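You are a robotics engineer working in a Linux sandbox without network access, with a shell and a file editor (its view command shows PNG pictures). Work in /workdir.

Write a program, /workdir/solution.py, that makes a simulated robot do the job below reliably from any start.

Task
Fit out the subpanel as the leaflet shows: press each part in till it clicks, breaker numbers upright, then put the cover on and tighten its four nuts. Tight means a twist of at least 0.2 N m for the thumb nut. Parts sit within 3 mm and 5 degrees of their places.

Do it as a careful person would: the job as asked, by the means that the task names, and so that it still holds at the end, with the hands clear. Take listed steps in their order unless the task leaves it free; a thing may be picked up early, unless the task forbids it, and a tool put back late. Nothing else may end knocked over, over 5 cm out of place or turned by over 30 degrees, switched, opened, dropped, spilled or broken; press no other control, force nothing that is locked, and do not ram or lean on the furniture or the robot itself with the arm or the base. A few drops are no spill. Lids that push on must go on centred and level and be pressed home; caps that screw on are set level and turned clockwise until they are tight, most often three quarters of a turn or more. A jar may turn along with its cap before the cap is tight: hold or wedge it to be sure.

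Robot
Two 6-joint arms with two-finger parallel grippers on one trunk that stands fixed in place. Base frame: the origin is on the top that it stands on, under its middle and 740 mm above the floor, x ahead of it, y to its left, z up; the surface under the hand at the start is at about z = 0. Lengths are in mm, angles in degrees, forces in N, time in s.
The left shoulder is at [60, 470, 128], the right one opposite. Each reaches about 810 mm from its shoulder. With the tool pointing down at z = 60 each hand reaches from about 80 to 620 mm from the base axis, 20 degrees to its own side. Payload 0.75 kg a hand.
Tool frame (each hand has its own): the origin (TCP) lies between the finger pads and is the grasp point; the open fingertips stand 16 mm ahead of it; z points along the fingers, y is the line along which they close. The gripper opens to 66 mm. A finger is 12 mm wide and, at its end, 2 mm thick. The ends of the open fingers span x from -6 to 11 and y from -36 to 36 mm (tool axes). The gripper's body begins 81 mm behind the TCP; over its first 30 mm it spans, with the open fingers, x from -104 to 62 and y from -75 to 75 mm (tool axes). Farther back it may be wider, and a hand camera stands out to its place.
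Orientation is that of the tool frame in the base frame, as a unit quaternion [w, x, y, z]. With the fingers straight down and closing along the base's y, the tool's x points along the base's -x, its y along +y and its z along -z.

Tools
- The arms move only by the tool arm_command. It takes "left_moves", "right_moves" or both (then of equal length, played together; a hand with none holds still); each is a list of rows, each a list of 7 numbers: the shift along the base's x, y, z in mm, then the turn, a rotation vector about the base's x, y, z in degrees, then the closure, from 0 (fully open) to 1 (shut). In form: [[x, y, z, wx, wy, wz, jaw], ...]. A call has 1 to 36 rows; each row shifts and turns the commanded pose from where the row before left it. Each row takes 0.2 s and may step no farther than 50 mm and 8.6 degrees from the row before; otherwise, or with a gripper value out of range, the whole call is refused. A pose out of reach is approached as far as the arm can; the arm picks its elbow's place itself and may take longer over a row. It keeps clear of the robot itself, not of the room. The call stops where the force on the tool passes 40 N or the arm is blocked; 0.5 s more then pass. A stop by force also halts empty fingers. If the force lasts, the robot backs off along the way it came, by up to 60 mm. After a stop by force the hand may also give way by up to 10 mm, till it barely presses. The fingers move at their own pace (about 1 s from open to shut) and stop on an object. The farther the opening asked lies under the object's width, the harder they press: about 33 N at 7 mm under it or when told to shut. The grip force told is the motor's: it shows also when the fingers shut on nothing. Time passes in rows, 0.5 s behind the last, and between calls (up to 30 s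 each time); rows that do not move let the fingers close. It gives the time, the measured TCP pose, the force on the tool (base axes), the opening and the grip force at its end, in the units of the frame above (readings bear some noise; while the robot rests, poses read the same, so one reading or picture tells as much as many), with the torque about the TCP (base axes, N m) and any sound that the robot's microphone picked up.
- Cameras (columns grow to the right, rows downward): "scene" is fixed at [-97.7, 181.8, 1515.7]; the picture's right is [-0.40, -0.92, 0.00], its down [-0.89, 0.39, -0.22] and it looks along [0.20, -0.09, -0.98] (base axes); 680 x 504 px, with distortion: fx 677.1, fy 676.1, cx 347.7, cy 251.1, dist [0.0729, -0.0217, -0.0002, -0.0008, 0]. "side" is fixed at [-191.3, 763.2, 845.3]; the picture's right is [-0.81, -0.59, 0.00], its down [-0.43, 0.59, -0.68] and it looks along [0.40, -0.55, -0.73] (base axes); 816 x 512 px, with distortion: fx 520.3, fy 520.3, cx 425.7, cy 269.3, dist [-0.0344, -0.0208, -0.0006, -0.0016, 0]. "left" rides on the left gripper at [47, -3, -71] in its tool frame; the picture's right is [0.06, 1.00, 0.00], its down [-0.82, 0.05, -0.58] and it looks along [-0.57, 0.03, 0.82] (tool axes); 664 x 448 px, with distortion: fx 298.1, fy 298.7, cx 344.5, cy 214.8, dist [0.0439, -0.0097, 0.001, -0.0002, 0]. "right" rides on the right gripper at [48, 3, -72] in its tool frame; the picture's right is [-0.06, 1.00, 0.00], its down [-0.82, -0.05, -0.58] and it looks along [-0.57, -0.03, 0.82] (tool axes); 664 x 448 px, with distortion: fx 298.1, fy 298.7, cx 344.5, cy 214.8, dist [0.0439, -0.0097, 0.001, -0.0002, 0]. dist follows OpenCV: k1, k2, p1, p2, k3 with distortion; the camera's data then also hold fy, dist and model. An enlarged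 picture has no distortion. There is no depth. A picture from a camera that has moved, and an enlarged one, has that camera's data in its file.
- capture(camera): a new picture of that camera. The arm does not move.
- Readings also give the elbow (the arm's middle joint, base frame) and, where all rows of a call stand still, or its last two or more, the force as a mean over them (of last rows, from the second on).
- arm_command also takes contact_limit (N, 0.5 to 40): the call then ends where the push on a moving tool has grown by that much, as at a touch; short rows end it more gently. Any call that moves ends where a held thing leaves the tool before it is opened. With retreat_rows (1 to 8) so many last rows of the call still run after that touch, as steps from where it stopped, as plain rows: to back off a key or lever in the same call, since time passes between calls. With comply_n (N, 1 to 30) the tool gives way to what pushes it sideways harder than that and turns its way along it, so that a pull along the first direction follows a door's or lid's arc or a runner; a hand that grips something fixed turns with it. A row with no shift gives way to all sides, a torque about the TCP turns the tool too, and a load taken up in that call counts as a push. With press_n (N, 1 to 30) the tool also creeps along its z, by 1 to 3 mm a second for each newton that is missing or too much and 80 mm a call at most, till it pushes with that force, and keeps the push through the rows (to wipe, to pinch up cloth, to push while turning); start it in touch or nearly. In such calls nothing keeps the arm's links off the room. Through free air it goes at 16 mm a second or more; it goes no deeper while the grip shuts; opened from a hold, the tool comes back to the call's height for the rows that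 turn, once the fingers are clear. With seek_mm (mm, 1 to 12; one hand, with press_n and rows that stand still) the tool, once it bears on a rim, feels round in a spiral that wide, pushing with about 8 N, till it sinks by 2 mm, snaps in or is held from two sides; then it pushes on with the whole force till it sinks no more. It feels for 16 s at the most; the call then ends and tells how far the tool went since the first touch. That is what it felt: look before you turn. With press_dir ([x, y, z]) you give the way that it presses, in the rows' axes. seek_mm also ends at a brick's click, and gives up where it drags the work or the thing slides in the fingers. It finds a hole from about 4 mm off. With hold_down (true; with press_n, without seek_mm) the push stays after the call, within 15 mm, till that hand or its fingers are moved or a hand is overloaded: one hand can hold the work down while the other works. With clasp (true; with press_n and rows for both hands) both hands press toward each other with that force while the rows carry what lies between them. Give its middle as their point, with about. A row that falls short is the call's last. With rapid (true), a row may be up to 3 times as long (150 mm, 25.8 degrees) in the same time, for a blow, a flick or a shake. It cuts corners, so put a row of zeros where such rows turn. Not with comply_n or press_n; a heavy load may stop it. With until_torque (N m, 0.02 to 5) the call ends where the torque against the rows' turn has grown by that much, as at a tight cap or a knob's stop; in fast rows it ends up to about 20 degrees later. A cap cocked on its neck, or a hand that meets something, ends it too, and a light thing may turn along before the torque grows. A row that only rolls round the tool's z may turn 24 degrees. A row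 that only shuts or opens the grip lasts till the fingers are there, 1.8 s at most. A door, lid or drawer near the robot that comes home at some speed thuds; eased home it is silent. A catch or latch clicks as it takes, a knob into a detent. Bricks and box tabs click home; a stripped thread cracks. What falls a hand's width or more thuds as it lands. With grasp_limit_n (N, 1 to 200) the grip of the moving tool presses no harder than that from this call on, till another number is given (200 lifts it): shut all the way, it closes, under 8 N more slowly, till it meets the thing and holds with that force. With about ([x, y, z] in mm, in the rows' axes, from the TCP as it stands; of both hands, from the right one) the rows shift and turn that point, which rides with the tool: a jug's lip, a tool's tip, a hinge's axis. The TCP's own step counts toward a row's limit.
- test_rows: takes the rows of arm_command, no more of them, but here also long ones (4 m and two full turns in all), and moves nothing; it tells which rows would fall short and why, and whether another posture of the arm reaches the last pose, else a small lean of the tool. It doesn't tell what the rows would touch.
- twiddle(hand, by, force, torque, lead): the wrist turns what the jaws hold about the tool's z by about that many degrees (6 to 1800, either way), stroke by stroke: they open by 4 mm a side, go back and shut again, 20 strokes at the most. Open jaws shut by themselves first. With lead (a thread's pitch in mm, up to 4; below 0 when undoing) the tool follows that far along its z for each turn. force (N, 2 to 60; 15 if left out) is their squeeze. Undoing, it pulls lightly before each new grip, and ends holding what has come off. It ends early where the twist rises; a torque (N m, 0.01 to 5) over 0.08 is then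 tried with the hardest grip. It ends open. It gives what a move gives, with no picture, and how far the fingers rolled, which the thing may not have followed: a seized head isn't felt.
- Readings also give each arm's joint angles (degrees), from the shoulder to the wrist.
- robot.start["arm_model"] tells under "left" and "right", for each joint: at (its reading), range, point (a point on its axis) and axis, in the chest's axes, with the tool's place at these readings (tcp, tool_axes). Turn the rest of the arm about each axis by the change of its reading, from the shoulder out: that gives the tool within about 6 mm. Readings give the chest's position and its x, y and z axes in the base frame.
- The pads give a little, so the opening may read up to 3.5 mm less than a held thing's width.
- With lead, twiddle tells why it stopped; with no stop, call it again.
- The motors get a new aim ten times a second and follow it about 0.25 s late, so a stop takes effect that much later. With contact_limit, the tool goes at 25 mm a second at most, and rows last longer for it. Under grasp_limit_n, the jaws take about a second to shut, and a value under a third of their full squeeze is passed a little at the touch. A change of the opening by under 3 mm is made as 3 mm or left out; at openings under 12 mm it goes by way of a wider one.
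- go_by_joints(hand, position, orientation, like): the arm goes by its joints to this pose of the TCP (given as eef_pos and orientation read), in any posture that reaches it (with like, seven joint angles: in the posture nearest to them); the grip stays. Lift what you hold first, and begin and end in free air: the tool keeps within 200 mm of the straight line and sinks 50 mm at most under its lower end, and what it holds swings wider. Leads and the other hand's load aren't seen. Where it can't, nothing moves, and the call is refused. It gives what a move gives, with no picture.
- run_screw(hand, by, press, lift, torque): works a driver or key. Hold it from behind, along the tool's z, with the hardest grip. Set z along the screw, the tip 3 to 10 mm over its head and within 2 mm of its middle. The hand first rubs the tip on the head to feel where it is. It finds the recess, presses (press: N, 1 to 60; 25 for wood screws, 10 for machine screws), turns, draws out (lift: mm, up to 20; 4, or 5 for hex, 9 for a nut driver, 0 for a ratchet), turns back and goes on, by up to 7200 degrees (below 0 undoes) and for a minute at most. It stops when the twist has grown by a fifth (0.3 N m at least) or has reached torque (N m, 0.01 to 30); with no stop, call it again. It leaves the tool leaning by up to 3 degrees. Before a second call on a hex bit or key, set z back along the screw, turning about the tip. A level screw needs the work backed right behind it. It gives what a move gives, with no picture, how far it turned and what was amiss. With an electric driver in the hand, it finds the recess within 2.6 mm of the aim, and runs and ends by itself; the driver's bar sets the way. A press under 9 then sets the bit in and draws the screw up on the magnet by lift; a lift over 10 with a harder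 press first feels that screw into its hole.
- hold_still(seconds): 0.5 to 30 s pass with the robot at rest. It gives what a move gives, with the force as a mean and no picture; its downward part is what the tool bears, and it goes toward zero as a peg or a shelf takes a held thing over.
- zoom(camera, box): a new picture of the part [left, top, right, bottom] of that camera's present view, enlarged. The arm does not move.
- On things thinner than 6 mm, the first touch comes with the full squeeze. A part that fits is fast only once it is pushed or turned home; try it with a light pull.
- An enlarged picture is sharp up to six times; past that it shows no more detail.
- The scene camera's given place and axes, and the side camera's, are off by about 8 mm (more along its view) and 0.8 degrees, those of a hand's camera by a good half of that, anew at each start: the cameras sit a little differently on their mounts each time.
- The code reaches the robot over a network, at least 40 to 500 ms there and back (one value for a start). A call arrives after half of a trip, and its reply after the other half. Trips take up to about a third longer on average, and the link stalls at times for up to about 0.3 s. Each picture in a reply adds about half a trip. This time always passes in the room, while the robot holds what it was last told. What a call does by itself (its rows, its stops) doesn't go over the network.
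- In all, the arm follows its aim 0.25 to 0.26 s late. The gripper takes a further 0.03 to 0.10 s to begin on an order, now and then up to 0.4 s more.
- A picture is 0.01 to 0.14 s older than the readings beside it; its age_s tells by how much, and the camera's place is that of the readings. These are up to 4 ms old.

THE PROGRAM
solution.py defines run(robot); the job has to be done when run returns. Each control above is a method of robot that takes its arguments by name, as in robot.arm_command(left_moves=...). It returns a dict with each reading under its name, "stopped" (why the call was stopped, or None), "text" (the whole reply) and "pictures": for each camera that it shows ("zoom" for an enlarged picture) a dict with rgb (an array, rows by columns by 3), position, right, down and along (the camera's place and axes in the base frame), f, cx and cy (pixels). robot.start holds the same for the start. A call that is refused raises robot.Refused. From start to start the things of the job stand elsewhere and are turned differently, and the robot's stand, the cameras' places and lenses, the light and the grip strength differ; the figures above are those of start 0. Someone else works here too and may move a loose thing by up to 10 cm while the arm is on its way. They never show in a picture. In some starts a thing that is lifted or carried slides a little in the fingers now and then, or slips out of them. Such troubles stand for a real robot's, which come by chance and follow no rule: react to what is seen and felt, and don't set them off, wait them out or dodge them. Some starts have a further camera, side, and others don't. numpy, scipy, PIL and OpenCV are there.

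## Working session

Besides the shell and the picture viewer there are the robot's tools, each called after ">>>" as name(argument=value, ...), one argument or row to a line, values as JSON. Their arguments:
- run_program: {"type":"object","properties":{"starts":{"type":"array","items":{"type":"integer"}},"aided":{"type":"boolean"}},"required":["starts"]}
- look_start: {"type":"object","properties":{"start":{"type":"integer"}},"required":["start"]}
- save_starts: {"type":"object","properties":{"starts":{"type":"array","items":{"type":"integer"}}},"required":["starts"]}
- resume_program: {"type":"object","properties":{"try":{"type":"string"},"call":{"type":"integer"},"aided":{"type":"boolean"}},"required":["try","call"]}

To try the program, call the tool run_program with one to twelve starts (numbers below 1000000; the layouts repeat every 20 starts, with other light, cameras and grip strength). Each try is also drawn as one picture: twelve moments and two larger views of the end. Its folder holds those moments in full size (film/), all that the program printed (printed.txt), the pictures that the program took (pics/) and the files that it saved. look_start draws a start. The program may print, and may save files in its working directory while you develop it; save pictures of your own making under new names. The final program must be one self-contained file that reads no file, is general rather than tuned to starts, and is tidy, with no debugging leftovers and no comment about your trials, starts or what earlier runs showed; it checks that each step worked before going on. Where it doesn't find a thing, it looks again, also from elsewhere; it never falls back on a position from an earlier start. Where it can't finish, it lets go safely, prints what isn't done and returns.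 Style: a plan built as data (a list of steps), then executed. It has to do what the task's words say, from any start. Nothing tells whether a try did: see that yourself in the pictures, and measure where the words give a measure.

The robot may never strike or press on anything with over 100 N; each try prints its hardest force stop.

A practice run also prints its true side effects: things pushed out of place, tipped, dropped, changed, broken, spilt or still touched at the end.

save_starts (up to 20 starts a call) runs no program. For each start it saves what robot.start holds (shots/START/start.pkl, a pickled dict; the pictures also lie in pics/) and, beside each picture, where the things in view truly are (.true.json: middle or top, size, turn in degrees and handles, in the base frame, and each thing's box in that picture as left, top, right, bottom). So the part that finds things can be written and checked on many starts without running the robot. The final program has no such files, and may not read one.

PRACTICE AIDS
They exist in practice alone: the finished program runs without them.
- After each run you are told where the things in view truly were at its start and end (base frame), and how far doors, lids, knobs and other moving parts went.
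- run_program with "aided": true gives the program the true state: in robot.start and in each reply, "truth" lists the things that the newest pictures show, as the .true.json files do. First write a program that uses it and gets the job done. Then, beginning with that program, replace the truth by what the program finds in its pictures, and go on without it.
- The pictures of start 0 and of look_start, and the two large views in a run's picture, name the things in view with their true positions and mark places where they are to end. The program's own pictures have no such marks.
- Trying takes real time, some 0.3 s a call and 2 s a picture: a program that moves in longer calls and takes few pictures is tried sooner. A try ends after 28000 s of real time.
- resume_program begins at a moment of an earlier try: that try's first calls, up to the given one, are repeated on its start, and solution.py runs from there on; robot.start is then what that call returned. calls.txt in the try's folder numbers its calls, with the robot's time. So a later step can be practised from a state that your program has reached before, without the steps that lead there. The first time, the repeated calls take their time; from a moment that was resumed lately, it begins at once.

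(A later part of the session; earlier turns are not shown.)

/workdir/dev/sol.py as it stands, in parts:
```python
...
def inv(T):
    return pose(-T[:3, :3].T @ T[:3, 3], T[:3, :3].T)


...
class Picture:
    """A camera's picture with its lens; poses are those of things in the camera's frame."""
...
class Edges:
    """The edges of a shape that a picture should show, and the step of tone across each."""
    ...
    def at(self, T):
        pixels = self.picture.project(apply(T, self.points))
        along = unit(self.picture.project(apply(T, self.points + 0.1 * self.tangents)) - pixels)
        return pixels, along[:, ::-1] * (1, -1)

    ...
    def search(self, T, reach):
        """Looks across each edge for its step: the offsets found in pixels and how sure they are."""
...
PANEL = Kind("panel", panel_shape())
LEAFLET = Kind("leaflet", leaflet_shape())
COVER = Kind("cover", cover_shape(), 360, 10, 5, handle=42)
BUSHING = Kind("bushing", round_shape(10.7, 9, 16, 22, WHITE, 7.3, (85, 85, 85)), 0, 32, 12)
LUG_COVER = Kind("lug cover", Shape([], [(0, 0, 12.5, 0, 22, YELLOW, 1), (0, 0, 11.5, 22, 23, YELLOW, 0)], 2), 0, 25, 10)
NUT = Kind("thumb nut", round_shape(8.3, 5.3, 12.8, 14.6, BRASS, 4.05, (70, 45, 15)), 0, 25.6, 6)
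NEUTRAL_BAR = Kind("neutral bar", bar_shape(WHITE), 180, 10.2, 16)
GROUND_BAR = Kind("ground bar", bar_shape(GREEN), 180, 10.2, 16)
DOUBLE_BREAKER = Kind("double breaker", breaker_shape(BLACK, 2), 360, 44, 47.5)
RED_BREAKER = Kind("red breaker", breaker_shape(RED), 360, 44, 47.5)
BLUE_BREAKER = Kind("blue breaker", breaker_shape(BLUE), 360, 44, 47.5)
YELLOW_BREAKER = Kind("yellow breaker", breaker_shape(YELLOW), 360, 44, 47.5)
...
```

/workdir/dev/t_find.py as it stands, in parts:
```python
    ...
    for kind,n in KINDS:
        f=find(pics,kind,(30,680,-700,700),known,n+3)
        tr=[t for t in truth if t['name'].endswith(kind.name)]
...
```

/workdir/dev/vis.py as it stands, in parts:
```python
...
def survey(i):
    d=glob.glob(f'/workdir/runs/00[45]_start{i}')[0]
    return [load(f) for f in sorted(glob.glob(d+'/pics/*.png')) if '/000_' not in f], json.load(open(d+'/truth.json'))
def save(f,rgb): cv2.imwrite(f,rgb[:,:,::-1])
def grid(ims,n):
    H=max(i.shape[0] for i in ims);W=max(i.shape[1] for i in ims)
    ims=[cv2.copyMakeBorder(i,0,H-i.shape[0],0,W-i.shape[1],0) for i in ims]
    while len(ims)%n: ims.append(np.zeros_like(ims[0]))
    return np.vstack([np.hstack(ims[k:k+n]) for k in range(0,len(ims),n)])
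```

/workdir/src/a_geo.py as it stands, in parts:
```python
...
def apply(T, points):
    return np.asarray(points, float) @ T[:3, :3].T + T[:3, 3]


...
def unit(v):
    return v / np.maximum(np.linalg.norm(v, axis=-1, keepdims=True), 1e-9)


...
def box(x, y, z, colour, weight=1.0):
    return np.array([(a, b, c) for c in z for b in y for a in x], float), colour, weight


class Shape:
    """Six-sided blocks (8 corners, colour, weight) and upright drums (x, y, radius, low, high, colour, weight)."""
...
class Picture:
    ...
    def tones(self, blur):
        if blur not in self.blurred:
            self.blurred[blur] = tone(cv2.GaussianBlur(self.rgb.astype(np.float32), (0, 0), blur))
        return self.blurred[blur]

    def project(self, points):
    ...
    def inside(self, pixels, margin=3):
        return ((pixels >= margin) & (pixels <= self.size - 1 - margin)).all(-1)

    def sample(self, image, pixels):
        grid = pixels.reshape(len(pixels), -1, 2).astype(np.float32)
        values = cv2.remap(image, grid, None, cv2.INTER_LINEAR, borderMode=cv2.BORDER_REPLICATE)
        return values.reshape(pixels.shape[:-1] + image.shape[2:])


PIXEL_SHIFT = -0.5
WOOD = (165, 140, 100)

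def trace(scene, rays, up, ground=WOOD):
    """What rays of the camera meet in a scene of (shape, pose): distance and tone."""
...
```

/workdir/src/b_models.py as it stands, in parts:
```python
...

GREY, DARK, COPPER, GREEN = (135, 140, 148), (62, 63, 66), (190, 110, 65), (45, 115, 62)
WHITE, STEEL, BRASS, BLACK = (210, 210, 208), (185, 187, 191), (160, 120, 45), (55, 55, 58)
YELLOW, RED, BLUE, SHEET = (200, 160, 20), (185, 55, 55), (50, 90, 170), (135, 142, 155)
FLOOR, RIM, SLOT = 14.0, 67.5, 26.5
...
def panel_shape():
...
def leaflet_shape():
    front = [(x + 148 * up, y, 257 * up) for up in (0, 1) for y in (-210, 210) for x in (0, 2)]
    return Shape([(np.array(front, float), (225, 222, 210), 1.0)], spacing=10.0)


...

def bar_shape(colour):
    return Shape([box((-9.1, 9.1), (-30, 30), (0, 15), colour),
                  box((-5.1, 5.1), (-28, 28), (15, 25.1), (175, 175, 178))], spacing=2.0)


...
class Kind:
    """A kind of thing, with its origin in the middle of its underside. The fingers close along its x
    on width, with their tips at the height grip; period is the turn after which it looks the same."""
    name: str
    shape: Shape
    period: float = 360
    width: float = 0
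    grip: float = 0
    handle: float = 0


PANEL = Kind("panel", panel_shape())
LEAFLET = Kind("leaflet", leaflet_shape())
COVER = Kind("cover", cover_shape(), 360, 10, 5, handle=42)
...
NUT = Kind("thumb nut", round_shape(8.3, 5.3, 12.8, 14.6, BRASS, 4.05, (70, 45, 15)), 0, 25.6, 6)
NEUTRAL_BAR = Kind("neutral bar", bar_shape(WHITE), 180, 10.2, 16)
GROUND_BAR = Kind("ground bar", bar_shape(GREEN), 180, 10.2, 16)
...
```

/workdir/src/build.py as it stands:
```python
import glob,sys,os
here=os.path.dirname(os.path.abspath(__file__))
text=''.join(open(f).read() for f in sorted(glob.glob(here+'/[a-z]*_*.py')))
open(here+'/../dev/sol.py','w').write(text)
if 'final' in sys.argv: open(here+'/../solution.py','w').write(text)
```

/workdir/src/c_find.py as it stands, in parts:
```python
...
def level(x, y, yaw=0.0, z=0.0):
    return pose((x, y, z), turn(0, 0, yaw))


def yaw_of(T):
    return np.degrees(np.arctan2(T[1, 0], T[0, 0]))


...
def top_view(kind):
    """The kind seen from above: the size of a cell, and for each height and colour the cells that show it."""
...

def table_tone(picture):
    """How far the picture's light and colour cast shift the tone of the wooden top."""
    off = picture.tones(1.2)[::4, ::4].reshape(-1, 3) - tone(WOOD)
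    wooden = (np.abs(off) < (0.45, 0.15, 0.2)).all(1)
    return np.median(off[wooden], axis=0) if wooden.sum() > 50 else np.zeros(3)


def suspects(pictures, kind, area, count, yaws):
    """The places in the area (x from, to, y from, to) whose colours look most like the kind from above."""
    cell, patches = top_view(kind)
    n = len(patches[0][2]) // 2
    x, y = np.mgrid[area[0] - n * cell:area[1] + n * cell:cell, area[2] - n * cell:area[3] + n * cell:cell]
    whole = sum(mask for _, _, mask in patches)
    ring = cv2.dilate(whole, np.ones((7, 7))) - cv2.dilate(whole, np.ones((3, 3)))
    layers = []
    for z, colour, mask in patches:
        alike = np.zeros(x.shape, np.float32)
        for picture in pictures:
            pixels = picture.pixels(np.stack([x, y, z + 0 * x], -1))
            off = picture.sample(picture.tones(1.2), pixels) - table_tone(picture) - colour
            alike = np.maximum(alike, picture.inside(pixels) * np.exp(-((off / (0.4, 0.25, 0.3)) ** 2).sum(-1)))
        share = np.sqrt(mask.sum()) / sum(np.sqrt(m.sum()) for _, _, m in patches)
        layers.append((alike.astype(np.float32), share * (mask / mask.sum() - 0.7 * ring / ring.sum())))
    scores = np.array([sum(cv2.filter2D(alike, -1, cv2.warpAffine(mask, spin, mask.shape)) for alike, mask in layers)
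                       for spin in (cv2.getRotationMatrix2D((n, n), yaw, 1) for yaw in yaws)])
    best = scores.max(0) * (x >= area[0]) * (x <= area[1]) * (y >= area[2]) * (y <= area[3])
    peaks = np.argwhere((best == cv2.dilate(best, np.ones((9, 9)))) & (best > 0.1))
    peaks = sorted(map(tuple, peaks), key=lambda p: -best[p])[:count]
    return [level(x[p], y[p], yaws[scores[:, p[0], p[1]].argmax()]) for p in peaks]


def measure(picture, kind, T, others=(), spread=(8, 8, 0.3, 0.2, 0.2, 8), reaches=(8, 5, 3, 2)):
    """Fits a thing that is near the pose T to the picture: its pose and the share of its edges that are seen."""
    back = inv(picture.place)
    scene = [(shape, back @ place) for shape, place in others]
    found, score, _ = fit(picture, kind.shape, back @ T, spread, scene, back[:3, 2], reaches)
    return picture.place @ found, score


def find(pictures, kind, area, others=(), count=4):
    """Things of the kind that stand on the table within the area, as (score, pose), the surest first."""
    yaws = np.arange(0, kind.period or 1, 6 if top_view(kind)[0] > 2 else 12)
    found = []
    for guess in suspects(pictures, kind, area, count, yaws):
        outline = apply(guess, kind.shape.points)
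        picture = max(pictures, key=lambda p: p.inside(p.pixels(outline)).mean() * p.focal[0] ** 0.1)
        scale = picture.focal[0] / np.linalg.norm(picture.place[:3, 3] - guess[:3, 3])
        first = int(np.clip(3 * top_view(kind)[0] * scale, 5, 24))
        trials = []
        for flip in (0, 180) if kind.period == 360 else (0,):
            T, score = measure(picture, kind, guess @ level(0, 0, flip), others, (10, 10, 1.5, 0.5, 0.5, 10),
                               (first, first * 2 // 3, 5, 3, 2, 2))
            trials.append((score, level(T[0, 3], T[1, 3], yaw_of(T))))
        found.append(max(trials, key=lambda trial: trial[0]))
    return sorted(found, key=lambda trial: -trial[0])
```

View /tmp/a.png

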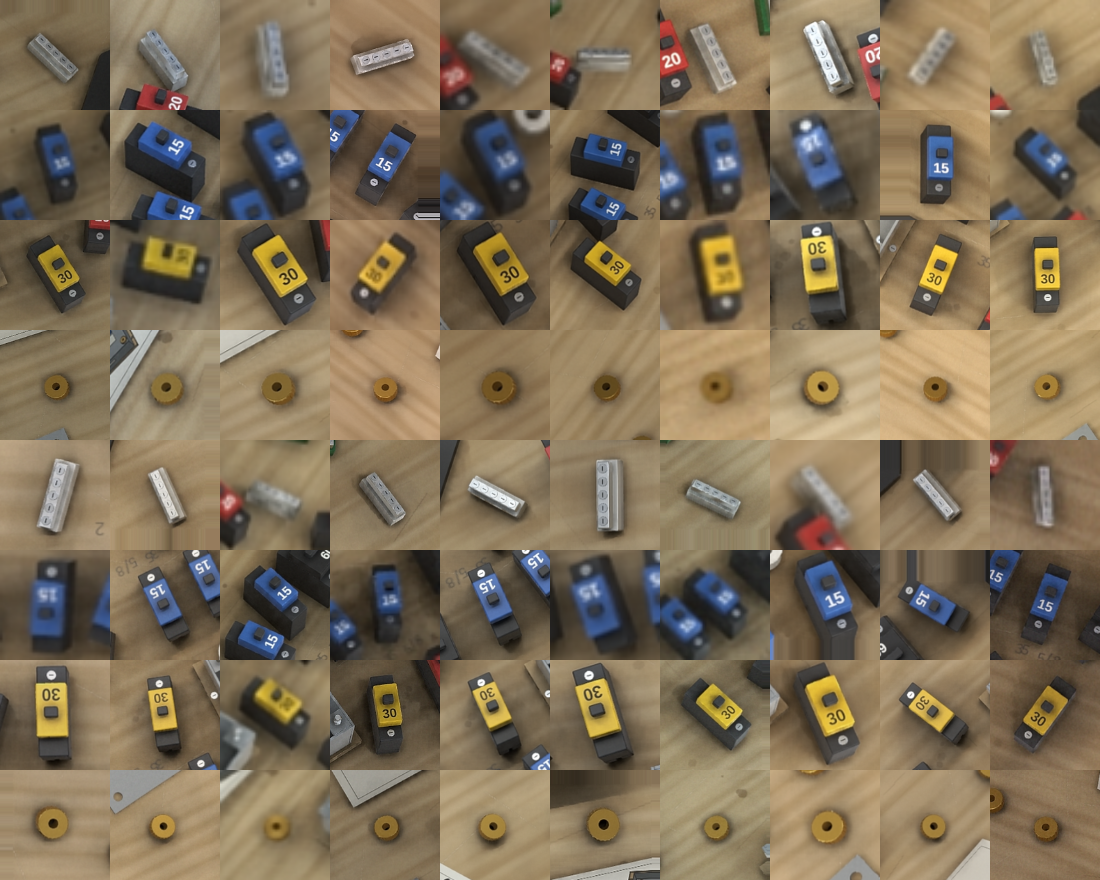

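```bash
cd /workdir/src; python - <<'EOF'
s=open('a_geo.py').read()
s=s.replace('WOOD = (165, 140, 100)','WOOD = (160, 138, 104)')
open('a_geo.py','w').write(s)
s=open('b_models.py').read()
s=s.replace('(45, 115, 62)','(50, 108, 66)').replace('(160, 120, 45), (55, 55, 58)','(158, 120, 54), (55, 55, 57)').replace('(200, 160, 20), (185, 55, 55), (50, 90, 170)','(200, 163, 42), (168, 60, 58), (58, 90, 150)')
s=s.replace('''def bar_shape(colour):
    return Shape([box((-9.1, 9.1), (-30, 30), (0, 15), colour),
                  box((-5.1, 5.1), (-28, 28), (15, 25.1), (175, 175, 178))], spacing=2.0)''','''def bar_shape(colour):
    return Shape([box((-9.1, 9.1), (-30, 30), (0, 15), colour),
                  box((-5.1, 5.1), (-28, 28), (15, 25.1), (165, 165, 166))], spacing=2.0)''').replace('bar_shape(WHITE)','bar_shape((178, 174, 168))')
open('b_models.py','w').write(s)
s=open('c_find.py').read()
a=s.index('def find(')
s=s[:a]+'''def footprint(shape, T):
    return cv2.convexHull(apply(T, shape.points)[:, :2].astype(np.float32))


def overlaps(shape, T, others):
    mine = footprint(shape, T)
    return any(cv2.intersectConvexConvex(mine, footprint(*other))[0] > 0.25 * cv2.contourArea(mine) for other in others)


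def hue_match(picture, kind, T):
    """How well the hues of the thing's top faces agree with the picture, from 0 to 1."""
    cell, patches = top_view(kind)
    matches, weights = [], []
    for z, colour, mask in patches:
        cells = (np.argwhere(mask) - len(mask) // 2) * cell
        pixels = picture.pixels(apply(T, np.c_[cells, np.full(len(cells), z)]))
        off = picture.sample(picture.tones(0.7), pixels) - table_tone(picture) - colour
        matches.append(np.percentile(np.exp(-((off / (0.8, 0.3, 0.35)) ** 2).sum(-1)), 70))
        weights.append(np.sqrt(len(cells)) * (0.2 + np.linalg.norm(colour[1:])))
    return np.average(matches, weights=weights)


def find(pictures, kind, area, others=(), count=1):
    """Up to count things of the kind that stand on the table within the area, as (score, pose), the surest first."""
    yaws = np.arange(0, kind.period or 1, 6 if top_view(kind)[0] > 2 else 12)
    guesses = [T for T in suspects(pictures, kind, area, yaws) if not overlaps(kind.shape, T, others)]
    trials = []
    for guess in guesses[:count + 3]:
        outline = apply(guess, kind.shape.points)
        picture = max(pictures, key=lambda p: p.inside(p.pixels(outline)).mean() * p.focal[0] ** 0.1)
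        scale = picture.focal[0] / np.linalg.norm(picture.place[:3, 3] - guess[:3, 3])
        first = int(np.clip(3 * top_view(kind)[0] * scale, 5, 24))
        for flip in (0, 180) if kind.period == 360 else (0,):
            T, score = measure(picture, kind, guess @ level(0, 0, flip), others, (10, 10, 1.5, 0.5, 0.5, 10),
                               (first, first * 2 // 3, 5, 3, 2, 2))
            trials.append((score * hue_match(picture, kind, T), level(T[0, 3], T[1, 3], yaw_of(T))))
    found = []
    for score, T in sorted(trials, key=lambda trial: -trial[0]):
        if not overlaps(kind.shape, T, [*others, *((kind.shape, place) for _, place in found)]):
            found.append((score, T))
    return found[:count]
'''
s=s.replace('def suspects(pictures, kind, area, count, yaws):','def suspects(pictures, kind, area, yaws):').replace('key=lambda p: -best[p])[:count]','key=lambda p: -best[p])[:25]')
s=s.replace('''def table_tone(picture):''','''@lru_cache(16)
def table_tone(picture):''')
open('c_find.py','w').write(s)
EOF
python build.py; cd ../dev; sed -i 's/known,n+3)/known,n+1)/; s/t\[.name.\].endswith(kind.name)/t["name"].replace("panel ","").replace("cable ","")==kind.name/' t_find.py;  export OMP_NUM_THREADS=1 OPENBLAS_NUM_THREADS=1; (python t_find.py 0 1 2 3 4 5 6 7 8 9 > /tmp/f1.txt 2>&1 &  python t_find.py 10 11 12 13 14 15 16 17 18 19 > /tmp/f2.txt 2>&1; wait); cat /tmp/f1.txt /tmp/f2.txt
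```

```text
0: panel[80|13] leafle[92|20] cover[85|3] double[77|17] redbre[77 75 74|2] bluebr[81 77|2] yellow[64|3] neutra[82|31] ground[55|0] bushin[95 95 91|0] lugcov[85 76|21] thumbn[88 87 85 80|2] 45
1: panel[63|14] leafle[63|16] cover[92|10] double[87|19] redbre[89 82 75|12] bluebr[94 92|7] yellow[60|2] neutra[73X|69] ground[72|24] bushin[96 95 95|47] lugcov[86 80|17] thumbn[83 80 72 69|66] 45
2: panel[76|15] leafle[92|38] cover[92|7] double[56|15] redbre[75 75 74|6] bluebr[83 76|3] yellow[66|2] neutra[81|45] ground[50|2] bushin[97 96 96|58] lugcov[84 84|19] thumbn[81 81 76 72|7] 45
3: panel[74|16] leafle[84|13] cover[88|10] double[78|15] redbre[73 72 62|1] bluebr[82 70|1] yellow[47|1] neutra[96X|93] ground[32X|28] bushin[95 94 94|63] lugcov[79 72|20] thumbn[81 81 80 73|4] 43
4: panel[70|15] leafle[27|23] cover[86|18] double[83|15] redbre[79 78 76|5] bluebr[76 72|4] yellow[84|2] neutra[90X|83] ground[69|30] bushin[87 84 30X|23] lugcov[77 71|17] thumbn[75 74 69 66|2] 37
5: panel[70|17] leafle[27|24] cover[24X|19] double[92|12] redbre[90 86 83|12] bluebr[92 81|6] yellow[83|12] neutra[92X|71] ground[78|8] bushin[97 97 96|32] lugcov[67 56|22] thumbn[85 84 83 81|8] 41
6: panel[83|12] leafle[48|26] cover[86] double[66|16] redbre[79 75 69|1] bluebr[74 73|5] yellow[54|3] neutra[81|3] ground[61|0] bushin[93 58 58|5] lugcov[65 56X|19] thumbn[94 87 85 83|8] 41
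7: panel[67|7] leafle[89|15] cover[92|1] double[66|30] redbre[57 51 44|7] bluebr[61 55|3] yellow[43|2] neutra[77X|43] ground[25|15] bushin[89 78 76|17] lugcov[61 51|18] thumbn[70 64 62 59|22] 34
8: panel[77|13] leafle[81|25] cover[81|9] double[86|32] redbre[91 78 77|12] bluebr[96 90|3] yellow[73|8] neutra[73|34] ground[36|4] bushin[97 97 97|12] lugcov[85 81|23] thumbn[88 81 79 78|9] 37
9: panel[75|15] leafle[88|22] cover[83] double[68|10] redbre[76 75 74|4] bluebr[84 73|9] yellow[64|10] neutra[92X|85] ground[71|30] bushin[96 96 93] lugcov[78 78|21] thumbn[86 80 80 71|11] 32
10: panel[85|13] leafle[83|8] cover[90|6] double[84|30] redbre[68 63 61|14] bluebr[75 62|8] yellow[33|3] neutra[63|39] ground[52] bushin[93 93 91|0] lugcov[75 73|15] thumbn[73 73 71 65|0] 37
11: panel[59|9] leafle[89|9] cover[88|0] double[73|26] redbre[59 52 43|0] bluebr[61 61|0] yellow[32|0] neutra[62|16] ground[43|3] bushin[90 87 81|0] lugcov[83 75|15] thumbn[78 76 74 63|2] 40
12: panel[69|17] leafle[79|13] cover[92|9] double[75|19] redbre[89 81 74|2] bluebr[86 81|2] yellow[60|13] neutra[86X|86] ground[38|26] bushin[92 92 89|60] lugcov[84 78|22] thumbn[87 77 75 73|3] 45
13: panel[63|16] leafle[93|14] cover[79|1] double[78|23] redbre[82 65 61|3] bluebr[71 71|5] yellow[58|2] neutra[39|32] ground[37|3] bushin[94 92 91] lugcov[89 80|31] thumbn[62 59 58 52|9] 45
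14: panel[64|8] leafle[70|21] cover[91|6] double[71|12] redbre[59 56 49|0] bluebr[66 58|0] yellow[0X|0] neutra[67|51] ground[38] bushin[82X 79 78|76] lugcov[69 68|15] thumbn[64 63 60 59|19] 41
15: panel[79|10] leafle[82|11] cover[87|3] double[90|9] redbre[79 70 63|2] bluebr[77 70|3] yellow[43|2] neutra[83|44] ground[61|0] bushin[93 92 91|14] lugcov[84 83|21] thumbn[91 75 74 73|9] 40
16: panel[63|18] leafle[93|10] cover[92|8] double[51|12] redbre[78 71 70|2] bluebr[67 59|2] yellow[60|2] neutra[78|40] ground[35|0] bushin[92 91 88|68] lugcov[75 74|18] thumbn[79 71 71 68|6] 43
17: panel[66|17] leafle[47|17] cover[86|11] double[68|13] redbre[84 73 67|2] bluebr[76 71|2] yellow[55|2] neutra[93X|89] ground[39|26] bushin[94 93 89|16] lugcov[71 69|30] thumbn[78 71 64 63|6] 38
18: panel[58|8] leafle[91|16] cover[90|7] double[60|17] redbre[64 61 56|3] bluebr[69 64|3] yellow[34|2] neutra[62|18] ground[36] bushin[82 80 79|0] lugcov[74 67|15] thumbn[76 75 74 74|7] 37
19: panel[74|16] leafle[67|14] cover[91|11] double[86|30] redbre[64 62 55|2] bluebr[82 69|3] yellow[46|4] neutra[88X|87] ground[43|27] bushin[94 94 94|42] lugcov[85 61|20] thumbn[83 83 78 74|9] 33
```

```bash
cd /workdir/dev; cat > dbg.py <<'EOF'
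from sol import *
def overlay(pic,items,s=1,im=None):
    im=cv2.resize(pic.rgb,None,fx=s,fy=s,interpolation=cv2.INTER_CUBIC) if im is None else im
    back=inv(pic.place)
    for k,(shape,T) in enumerate(items):
        oth=[(a,back@b) for j,(a,b) in enumerate(items) if j!=k]
        e=Edges(pic,shape,back@T,oth,back[:3,2])
        if len(e.points)<2: continue
        g,n,sure=e.search(back@T,2); px,_=e.at(back@T)
        for p,q,w in zip(px,g,sure):
            ok=w>.3 and np.linalg.norm(p-q)<1.2
            cv2.circle(im,tuple(np.round(((p+.5)*s-.5)*8).astype(int)),7,(0,255,0) if ok else (255,0,255),-1,cv2.LINE_AA,3)
    return im
EOF
cat > /tmp/a.py <<'EOF'
import sys; sys.path.insert(0,'/workdir/dev')
from vis import survey,save,grid
from dbg import *
KINDS=[(PANEL,1),(LEAFLET,1),(COVER,1),(DOUBLE_BREAKER,1),(RED_BREAKER,3),(BLUE_BREAKER,2),(YELLOW_BREAKER,1),(NEUTRAL_BAR,1),(GROUND_BAR,1),(BUSHING,3),(LUG_COVER,2),(NUT,4)]
ims=[]
for i in (4,5,14,3):
    pics=[Picture(p) for p in survey(i)[0]]; known=[]
    for kind,n in KINDS: known+=[(kind.shape,T) for s,T in find(pics,kind,(30,680,-700,700),known,n)]
    ims.append(overlay(pics[0],known,1.3))
save('/tmp/a.png',grid(ims,2))
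EOF
python /tmp/a.py
```

```text
(no output)
```

View /tmp/a.png

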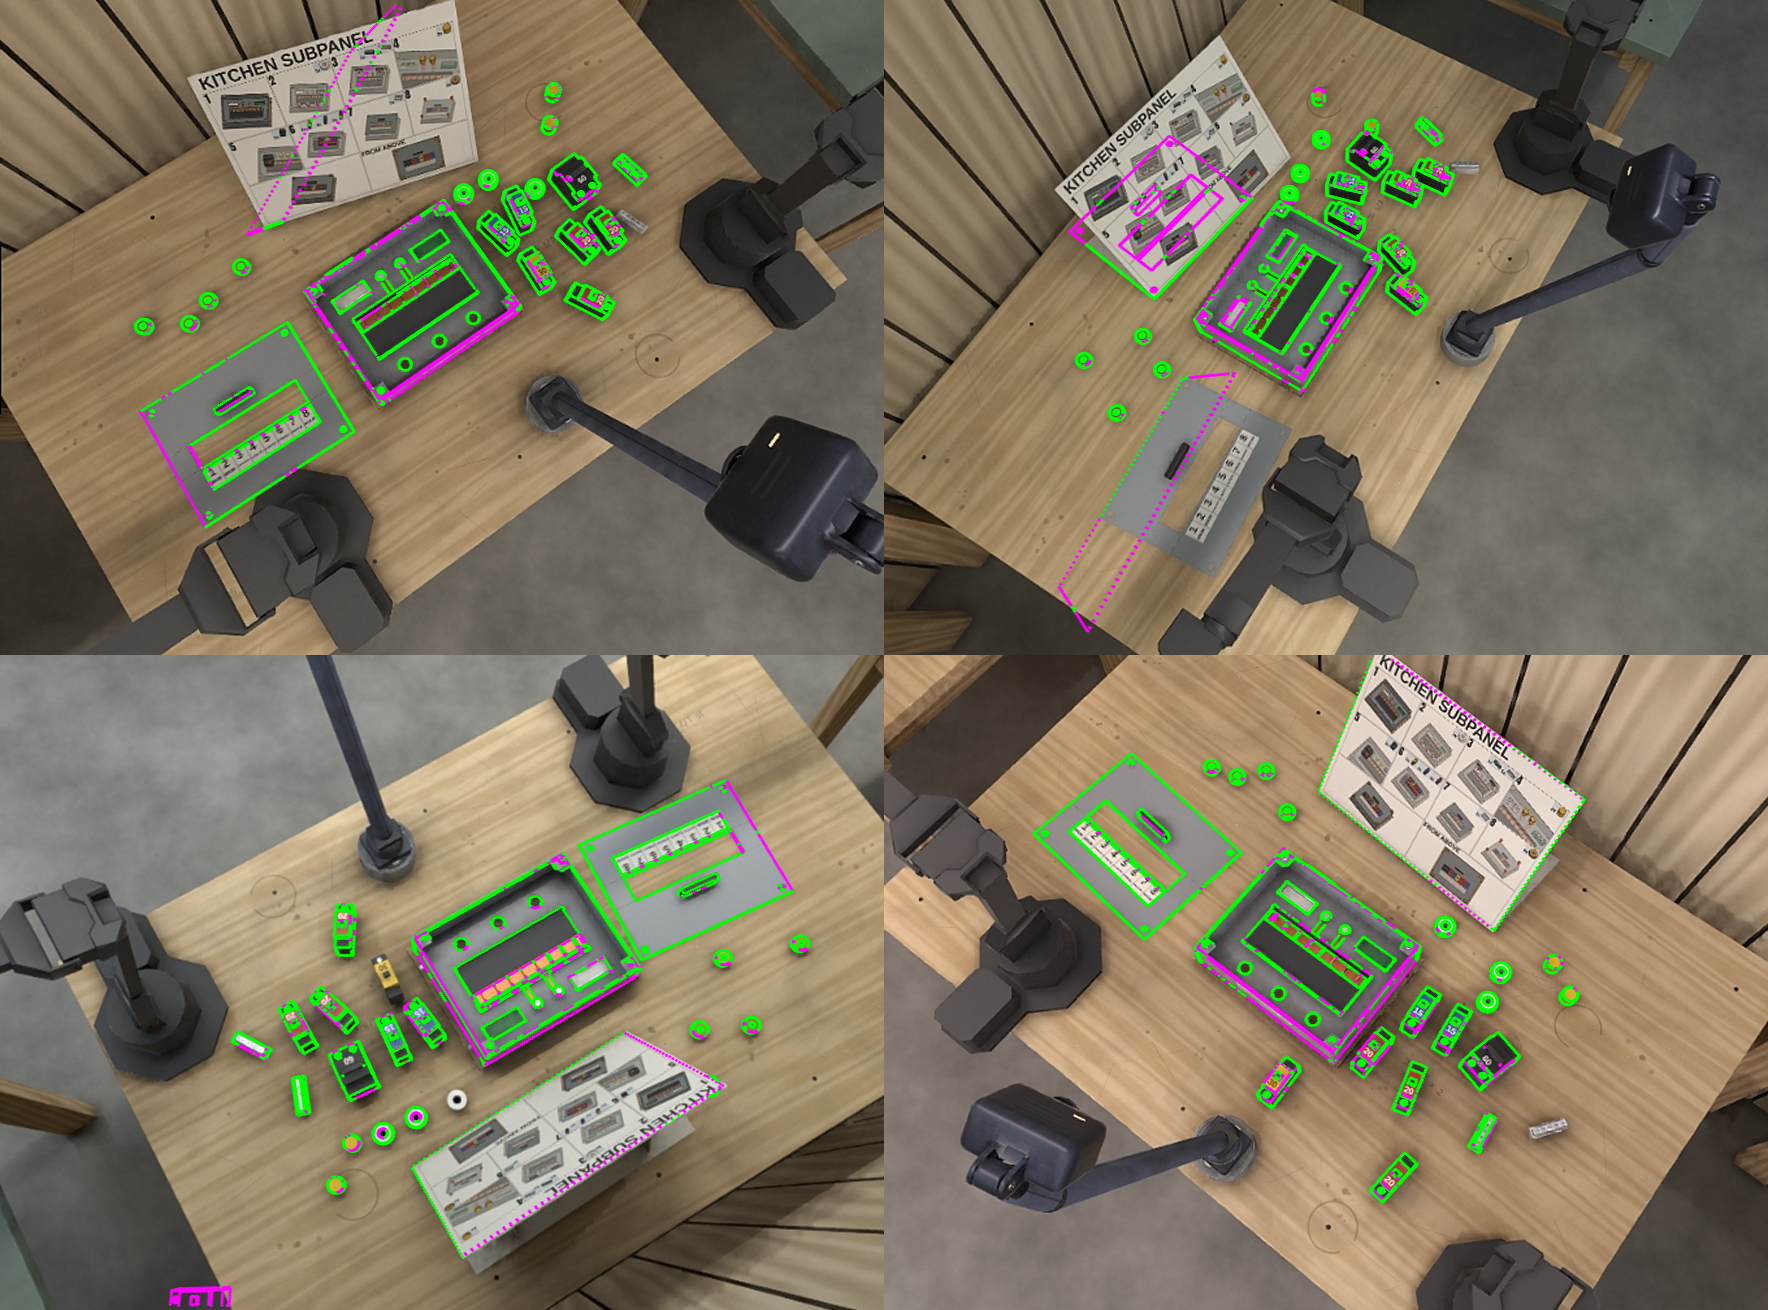

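```bash
cd /workdir/src; python - <<'EOF'
s=open('b_models.py').read()
s=s.replace('''    handle: float = 0
''','''    handle: float = 0
    faces_robot: bool = False
''').replace('Kind("panel", panel_shape())','Kind("panel", panel_shape(), faces_robot=True)').replace('Kind("leaflet", leaflet_shape())','Kind("leaflet", leaflet_shape(), faces_robot=True)')
open('b_models.py','w').write(s)
s=open('c_find.py').read()
s=s.replace('''def suspects(''','''def resembles(picture, points, colour):
    """How like the tone colour the picture is at these points of the base frame, from 0 to 1."""
    pixels = picture.pixels(points)
    off = picture.sample(picture.tones(1.2), pixels) - table_tone(picture) - colour
    spread = (0.45, 0.2, 0.25) + np.abs(colour) * (0, 0.35, 0.35)
    return (picture.inside(pixels) * np.exp(-((off / spread) ** 2).sum(-1))).astype(np.float32)


def suspects(''')
a=s.index("        alike = np.zeros(x.shape"); b=s.index("        share = np.sqrt")
s=s[:a]+"        alike = np.max([resembles(picture, np.stack([x, y, z + 0 * x], -1), colour) for picture in pictures], 0)\n"+s[b:]
s=s.replace("alike.astype(np.float32), share","alike, share")
a=s.index("        pixels = picture.pixels(apply(T, np.c_[cells"); b=s.index("        weights.append(np.sqrt")
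s=s[:a]+"        points = apply(T, np.c_[cells, np.full(len(cells), z)])\n        matches.append(np.percentile(resembles(picture, points, colour), 70))\n"+s[b:]
s=s.replace('''    yaws = np.arange(0, kind.period or 1, 6 if top_view(kind)[0] > 2 else 12)
    guesses = [T for T in suspects(pictures, kind, area, yaws) if not overlaps(kind.shape, T, others)]
    trials = []
    for guess in guesses[:count + 3]:
        outline = apply(guess, kind.shape.points)
        picture = max(pictures, key=lambda p: p.inside(p.pixels(outline)).mean() * p.focal[0] ** 0.1)
''','''    step = 4 if top_view(kind)[0] > 2 else 12
    yaws = np.arange(-40, 41, step) if kind.faces_robot else np.arange(0, kind.period or 1, step)
    trials, tried = [], 0
    for guess in suspects(pictures, kind, area, yaws):
        if tried == count + 3 or overlaps(kind.shape, guess, others):
            continue
        picture = max(pictures, key=lambda p: in_view(p, kind, guess) * p.focal[0] ** 0.05)
        if in_view(picture, kind, guess, others) < 0.45:
            continue
        tried += 1
''').replace("if kind.period == 360 else (0,)","if kind.period == 360 and not kind.faces_robot else (0,)")
s=s.replace('''def find(pictures''','''def in_view(picture, kind, T, others=()):
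    """The share of a thing that lies in the picture and behind none of the others."""
    back = inv(picture.place)
    points = apply(back @ T, kind.shape.points[::len(kind.shape.points) // 60 + 1])
    depth, _ = trace([(shape, back @ place) for shape, place in others], unit(points), back[:3, 2])
    return np.mean(picture.inside(picture.project(points)) & (depth > np.linalg.norm(points, axis=1)) & (points[:, 2] > 0))


def find(pictures''')
open('c_find.py','w').write(s)
EOF
python build.py; cd ../dev; export OMP_NUM_THREADS=1 OPENBLAS_NUM_THREADS=1; (python t_find.py 0 1 2 3 4 5 6 7 8 9 > /tmp/f1.txt 2>&1 &  python t_find.py 10 11 12 13 14 15 16 17 18 19 > /tmp/f2.txt 2>&1; wait); cat /tmp/f1.txt /tmp/f2.txt; python -m cProfile -s tottime t_find.py 0 | head -20
```

```text
0: panel[77|5] leafle[88|23] cover[82] double[73|14] redbre[77 74 73|2] bluebr[80 72|6] yellow[64|8] neutra[79|29] ground[51|5] bushin[93 92 86] lugcov[86 86|37] thumbn[86 84 82 78|3] 37
1: panel[56|6] leafle[60|18] cover[89] double[85|17] redbre[88 82 75|7] bluebr[93 91|6] yellow[61|3] neutra[71X|66] ground[66|10] bushin[94 94 94|17] lugcov[86 83|42] thumbn[86 80 71 65|6] 40
2: panel[70|5] leafle[88|14] cover[88|4] double[56|15] redbre[74 74 69|8] bluebr[83 71|3] yellow[66|1] neutra[75|41] ground[52] bushin[94 93 93] lugcov[86 84|28] thumbn[75 74 71 71|8] 40
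3: panel[68|5] leafle[81|14] cover[83|7] double[75|13] redbre[73 67 61|3] bluebr[80 69|2] yellow[56|5] neutra[50|29] ground[30] bushin[91 91 91] lugcov[85 80|34] thumbn[85 80 79 73|5] 35
4: panel[67|5] leafle[57|23] cover[80|5] double[79|18] redbre[76 73 73|7] bluebr[70 68|5] yellow[83|3] neutra[61|42] ground[65|4] bushin[81 80 79] lugcov[85 84|31] thumbn[72 71 63 62|5] 41
5: panel[61|6] leafle[72|37] cover[80] double[89|30] redbre[89 88 85|6] bluebr[91 75|6] yellow[83|19] neutra[66|18] ground[73|6] bushin[96 95 94] lugcov[78 72|30] thumbn[78 78 77 72|5] 38
6: panel[78|4] leafle[87|23] cover[82|8] double[76|20] redbre[78 75 69|0] bluebr[68 68|5] yellow[59|4] neutra[79|42] ground[60|0] bushin[84 34 34|4] lugcov[80 55X|34] thumbn[88 80 80 74|8] 34
7: panel[62|7] leafle[83|21] cover[89|1] double[62|28] redbre[59 54 48|18] bluebr[54 52|9] yellow[54|2] neutra[41|33] ground[22] bushin[84 73 70] lugcov[66 57|36] thumbn[69 61 59 59|14] 36
8: panel[69|4] leafle[75|12] cover[74|7] double[84|28] redbre[88 74 73|2] bluebr[95 88|9] yellow[74|9] neutra[65|28] ground[35|5] bushin[94 93 93] lugcov[91 87|33] thumbn[84 73 72 71|9] 40
9: panel[70|5] leafle[82|33] cover[78] double[66|9] redbre[75 75 70|1] bluebr[83 68|9] yellow[69|10] neutra[74|44] ground[66|10] bushin[94 93 90] lugcov[84 79|35] thumbn[84 80 79 66|8] 34
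10: panel[77|4] leafle[78|17] cover[87] double[82|26] redbre[67 65 63|17] bluebr[70 61|7] yellow[48|19] neutra[61|35] ground[50] bushin[90 88 85] lugcov[82 79|29] thumbn[72 72 70 65|11] 37
11: panel[55|7] leafle[83|13] cover[84|1] double[69|24] redbre[61 53 44|0] bluebr[59 59|5] yellow[46|0] neutra[60|13] ground[46|3] bushin[87 82 76] lugcov[85 82|32] thumbn[78 76 72 62|10] 41
12: panel[63|6] leafle[77|30] cover[89|7] double[73|19] redbre[89 81 69|2] bluebr[85 80|2] yellow[64|14] neutra[81|62] ground[42] bushin[91 91 87] lugcov[86 82|45] thumbn[83 77 75 71|4] 35
13: panel[62|6] leafle[90|20] cover[76|3] double[75|21] redbre[71 62 58|3] bluebr[69 65|5] yellow[58|2] neutra[43X|38] ground[10X|6] bushin[92 90 16X|16] lugcov[88 84|33] thumbn[61 57 56 51|12] 40
14: panel[60|4] leafle[65|34] cover[87|12] double[80|14] redbre[59 57 55|0] bluebr[62 54|0] yellow[49|0] neutra[64|38] ground[40|14] bushin[77 71 70] lugcov[75 70|29] thumbn[63 62 60 58|10] 42
15: panel[72|7] leafle[77|16] cover[84|1] double[86|8] redbre[80 71 67|2] bluebr[72 66|3] yellow[55|2] neutra[82|42] ground[52|4] bushin[89 87 85|10] lugcov[87 84|45] thumbn[89 75 74 67|10] 32
16: panel[62|5] leafle[89|25] cover[89|1] double[50|12] redbre[74 70 66|2] bluebr[61 54|3] yellow[62|20] neutra[77|37] ground[40] bushin[91 89 86] lugcov[77 77|32] thumbn[79 71 69 66|6] 32
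17: panel[61|5] leafle[46|25] cover[82] double[67|13] redbre[83 69 65|2] bluebr[71 60|1] yellow[57|6] neutra[64|48] ground[43|5] bushin[92 90 87] lugcov[69 63|31] thumbn[77 65 63 62|7] 39
18: panel[55|7] leafle[85|14] cover[86|5] double[59|17] redbre[65 63 59|3] bluebr[62 60|4] yellow[49|3] neutra[60|16] ground[42] bushin[78 77 76] lugcov[76 71|30] thumbn[75 75 75 74|10] 37
19: panel[69|6] leafle[65|11] cover[87|8] double[84|15] redbre[62 61 55|5] bluebr[81 68|3] yellow[52|7] neutra[78|17] ground[39] bushin[91 91 91] lugcov[83 68|33] thumbn[79 79 77 74|8] 37
0: panel[77|5] leafle[88|23] cover[82] double[73|14] redbre[77 74 73|2] bluebr[80 72|6] yellow[64|8] neutra[79|29] ground[51|5] bushin[93 92 86] lugcov[86 86|37] thumbn[86 84 82 78|3] 43
         2825361 function calls (2809146 primitive calls) in 44.538 seconds

   Ordered by: internal time

   ncalls  tottime  percall  cumtime  percall filename:lineno(function)
     1026   12.563    0.012   12.563    0.012 {filter2D}
    13810    6.893    0.000    7.393    0.001 sol.py:165(project)
     6692    4.452    0.001    6.036    0.001 sol.py:118(cast)
   142312    4.440    0.000    4.440    0.000 {method 'reduce' of 'numpy.ufunc' objects}
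      740    2.887    0.004   16.394    0.022 sol.py:443(resembles)
     7661    1.713    0.000    1.719    0.000 sol.py:37(apply)
     1262    1.367    0.001    1.367    0.001 {remap}
    16338    1.080    0.000    1.112    0.000 shape_base.py:380(stack)
     1804    0.794    0.000    2.231    0.001 sol.py:186(inside)
    21633    0.603    0.000    0.793    0.000 _index_tricks_impl.py:344(__getitem__)
       87    0.395    0.005   11.120    0.128 sol.py:258(fit)
      522    0.361    0.001    1.294    0.002 sol.py:240(search)
    16562    0.344    0.000    0.344    0.000 {method 'astype' of 'numpy.ndarray' objects}
     1586    0.335    0.000    6.777    0.004 sol.py:199(trace)
```

```bash
cd /workdir/dev; cat > /tmp/a.py <<'EOF'
import sys; sys.path.insert(0,'/workdir/dev')
from vis import survey,save,grid
from dbg import *
ims=[]
for i in range(20):
    pics=[Picture(p) for p in survey(i)[0]]
    s,T=find(pics,LEAFLET,(400,680,-500,500),[],1)[0]
    v,u=np.mgrid[100:-5:-.45,-40:-190:-.45]; P=apply(T,np.stack([v*.5,u,v*.866],-1))
    out=np.zeros(P.shape,np.uint8)
    for p in pics:
        px=p.pixels(P); ok=p.inside(px,0); out[ok]=p.sample(p.rgb,px)[ok]
    cv2.putText(out,f'{i} {T[0,3]:.0f} {T[1,3]:.0f} {yaw_of(T):.0f}',(5,20),0,.6,(255,0,0),2); ims.append(out)
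save('/tmp/a.png',grid(ims,5))
EOF
python /tmp/a.py
```

```text
(no output)
```

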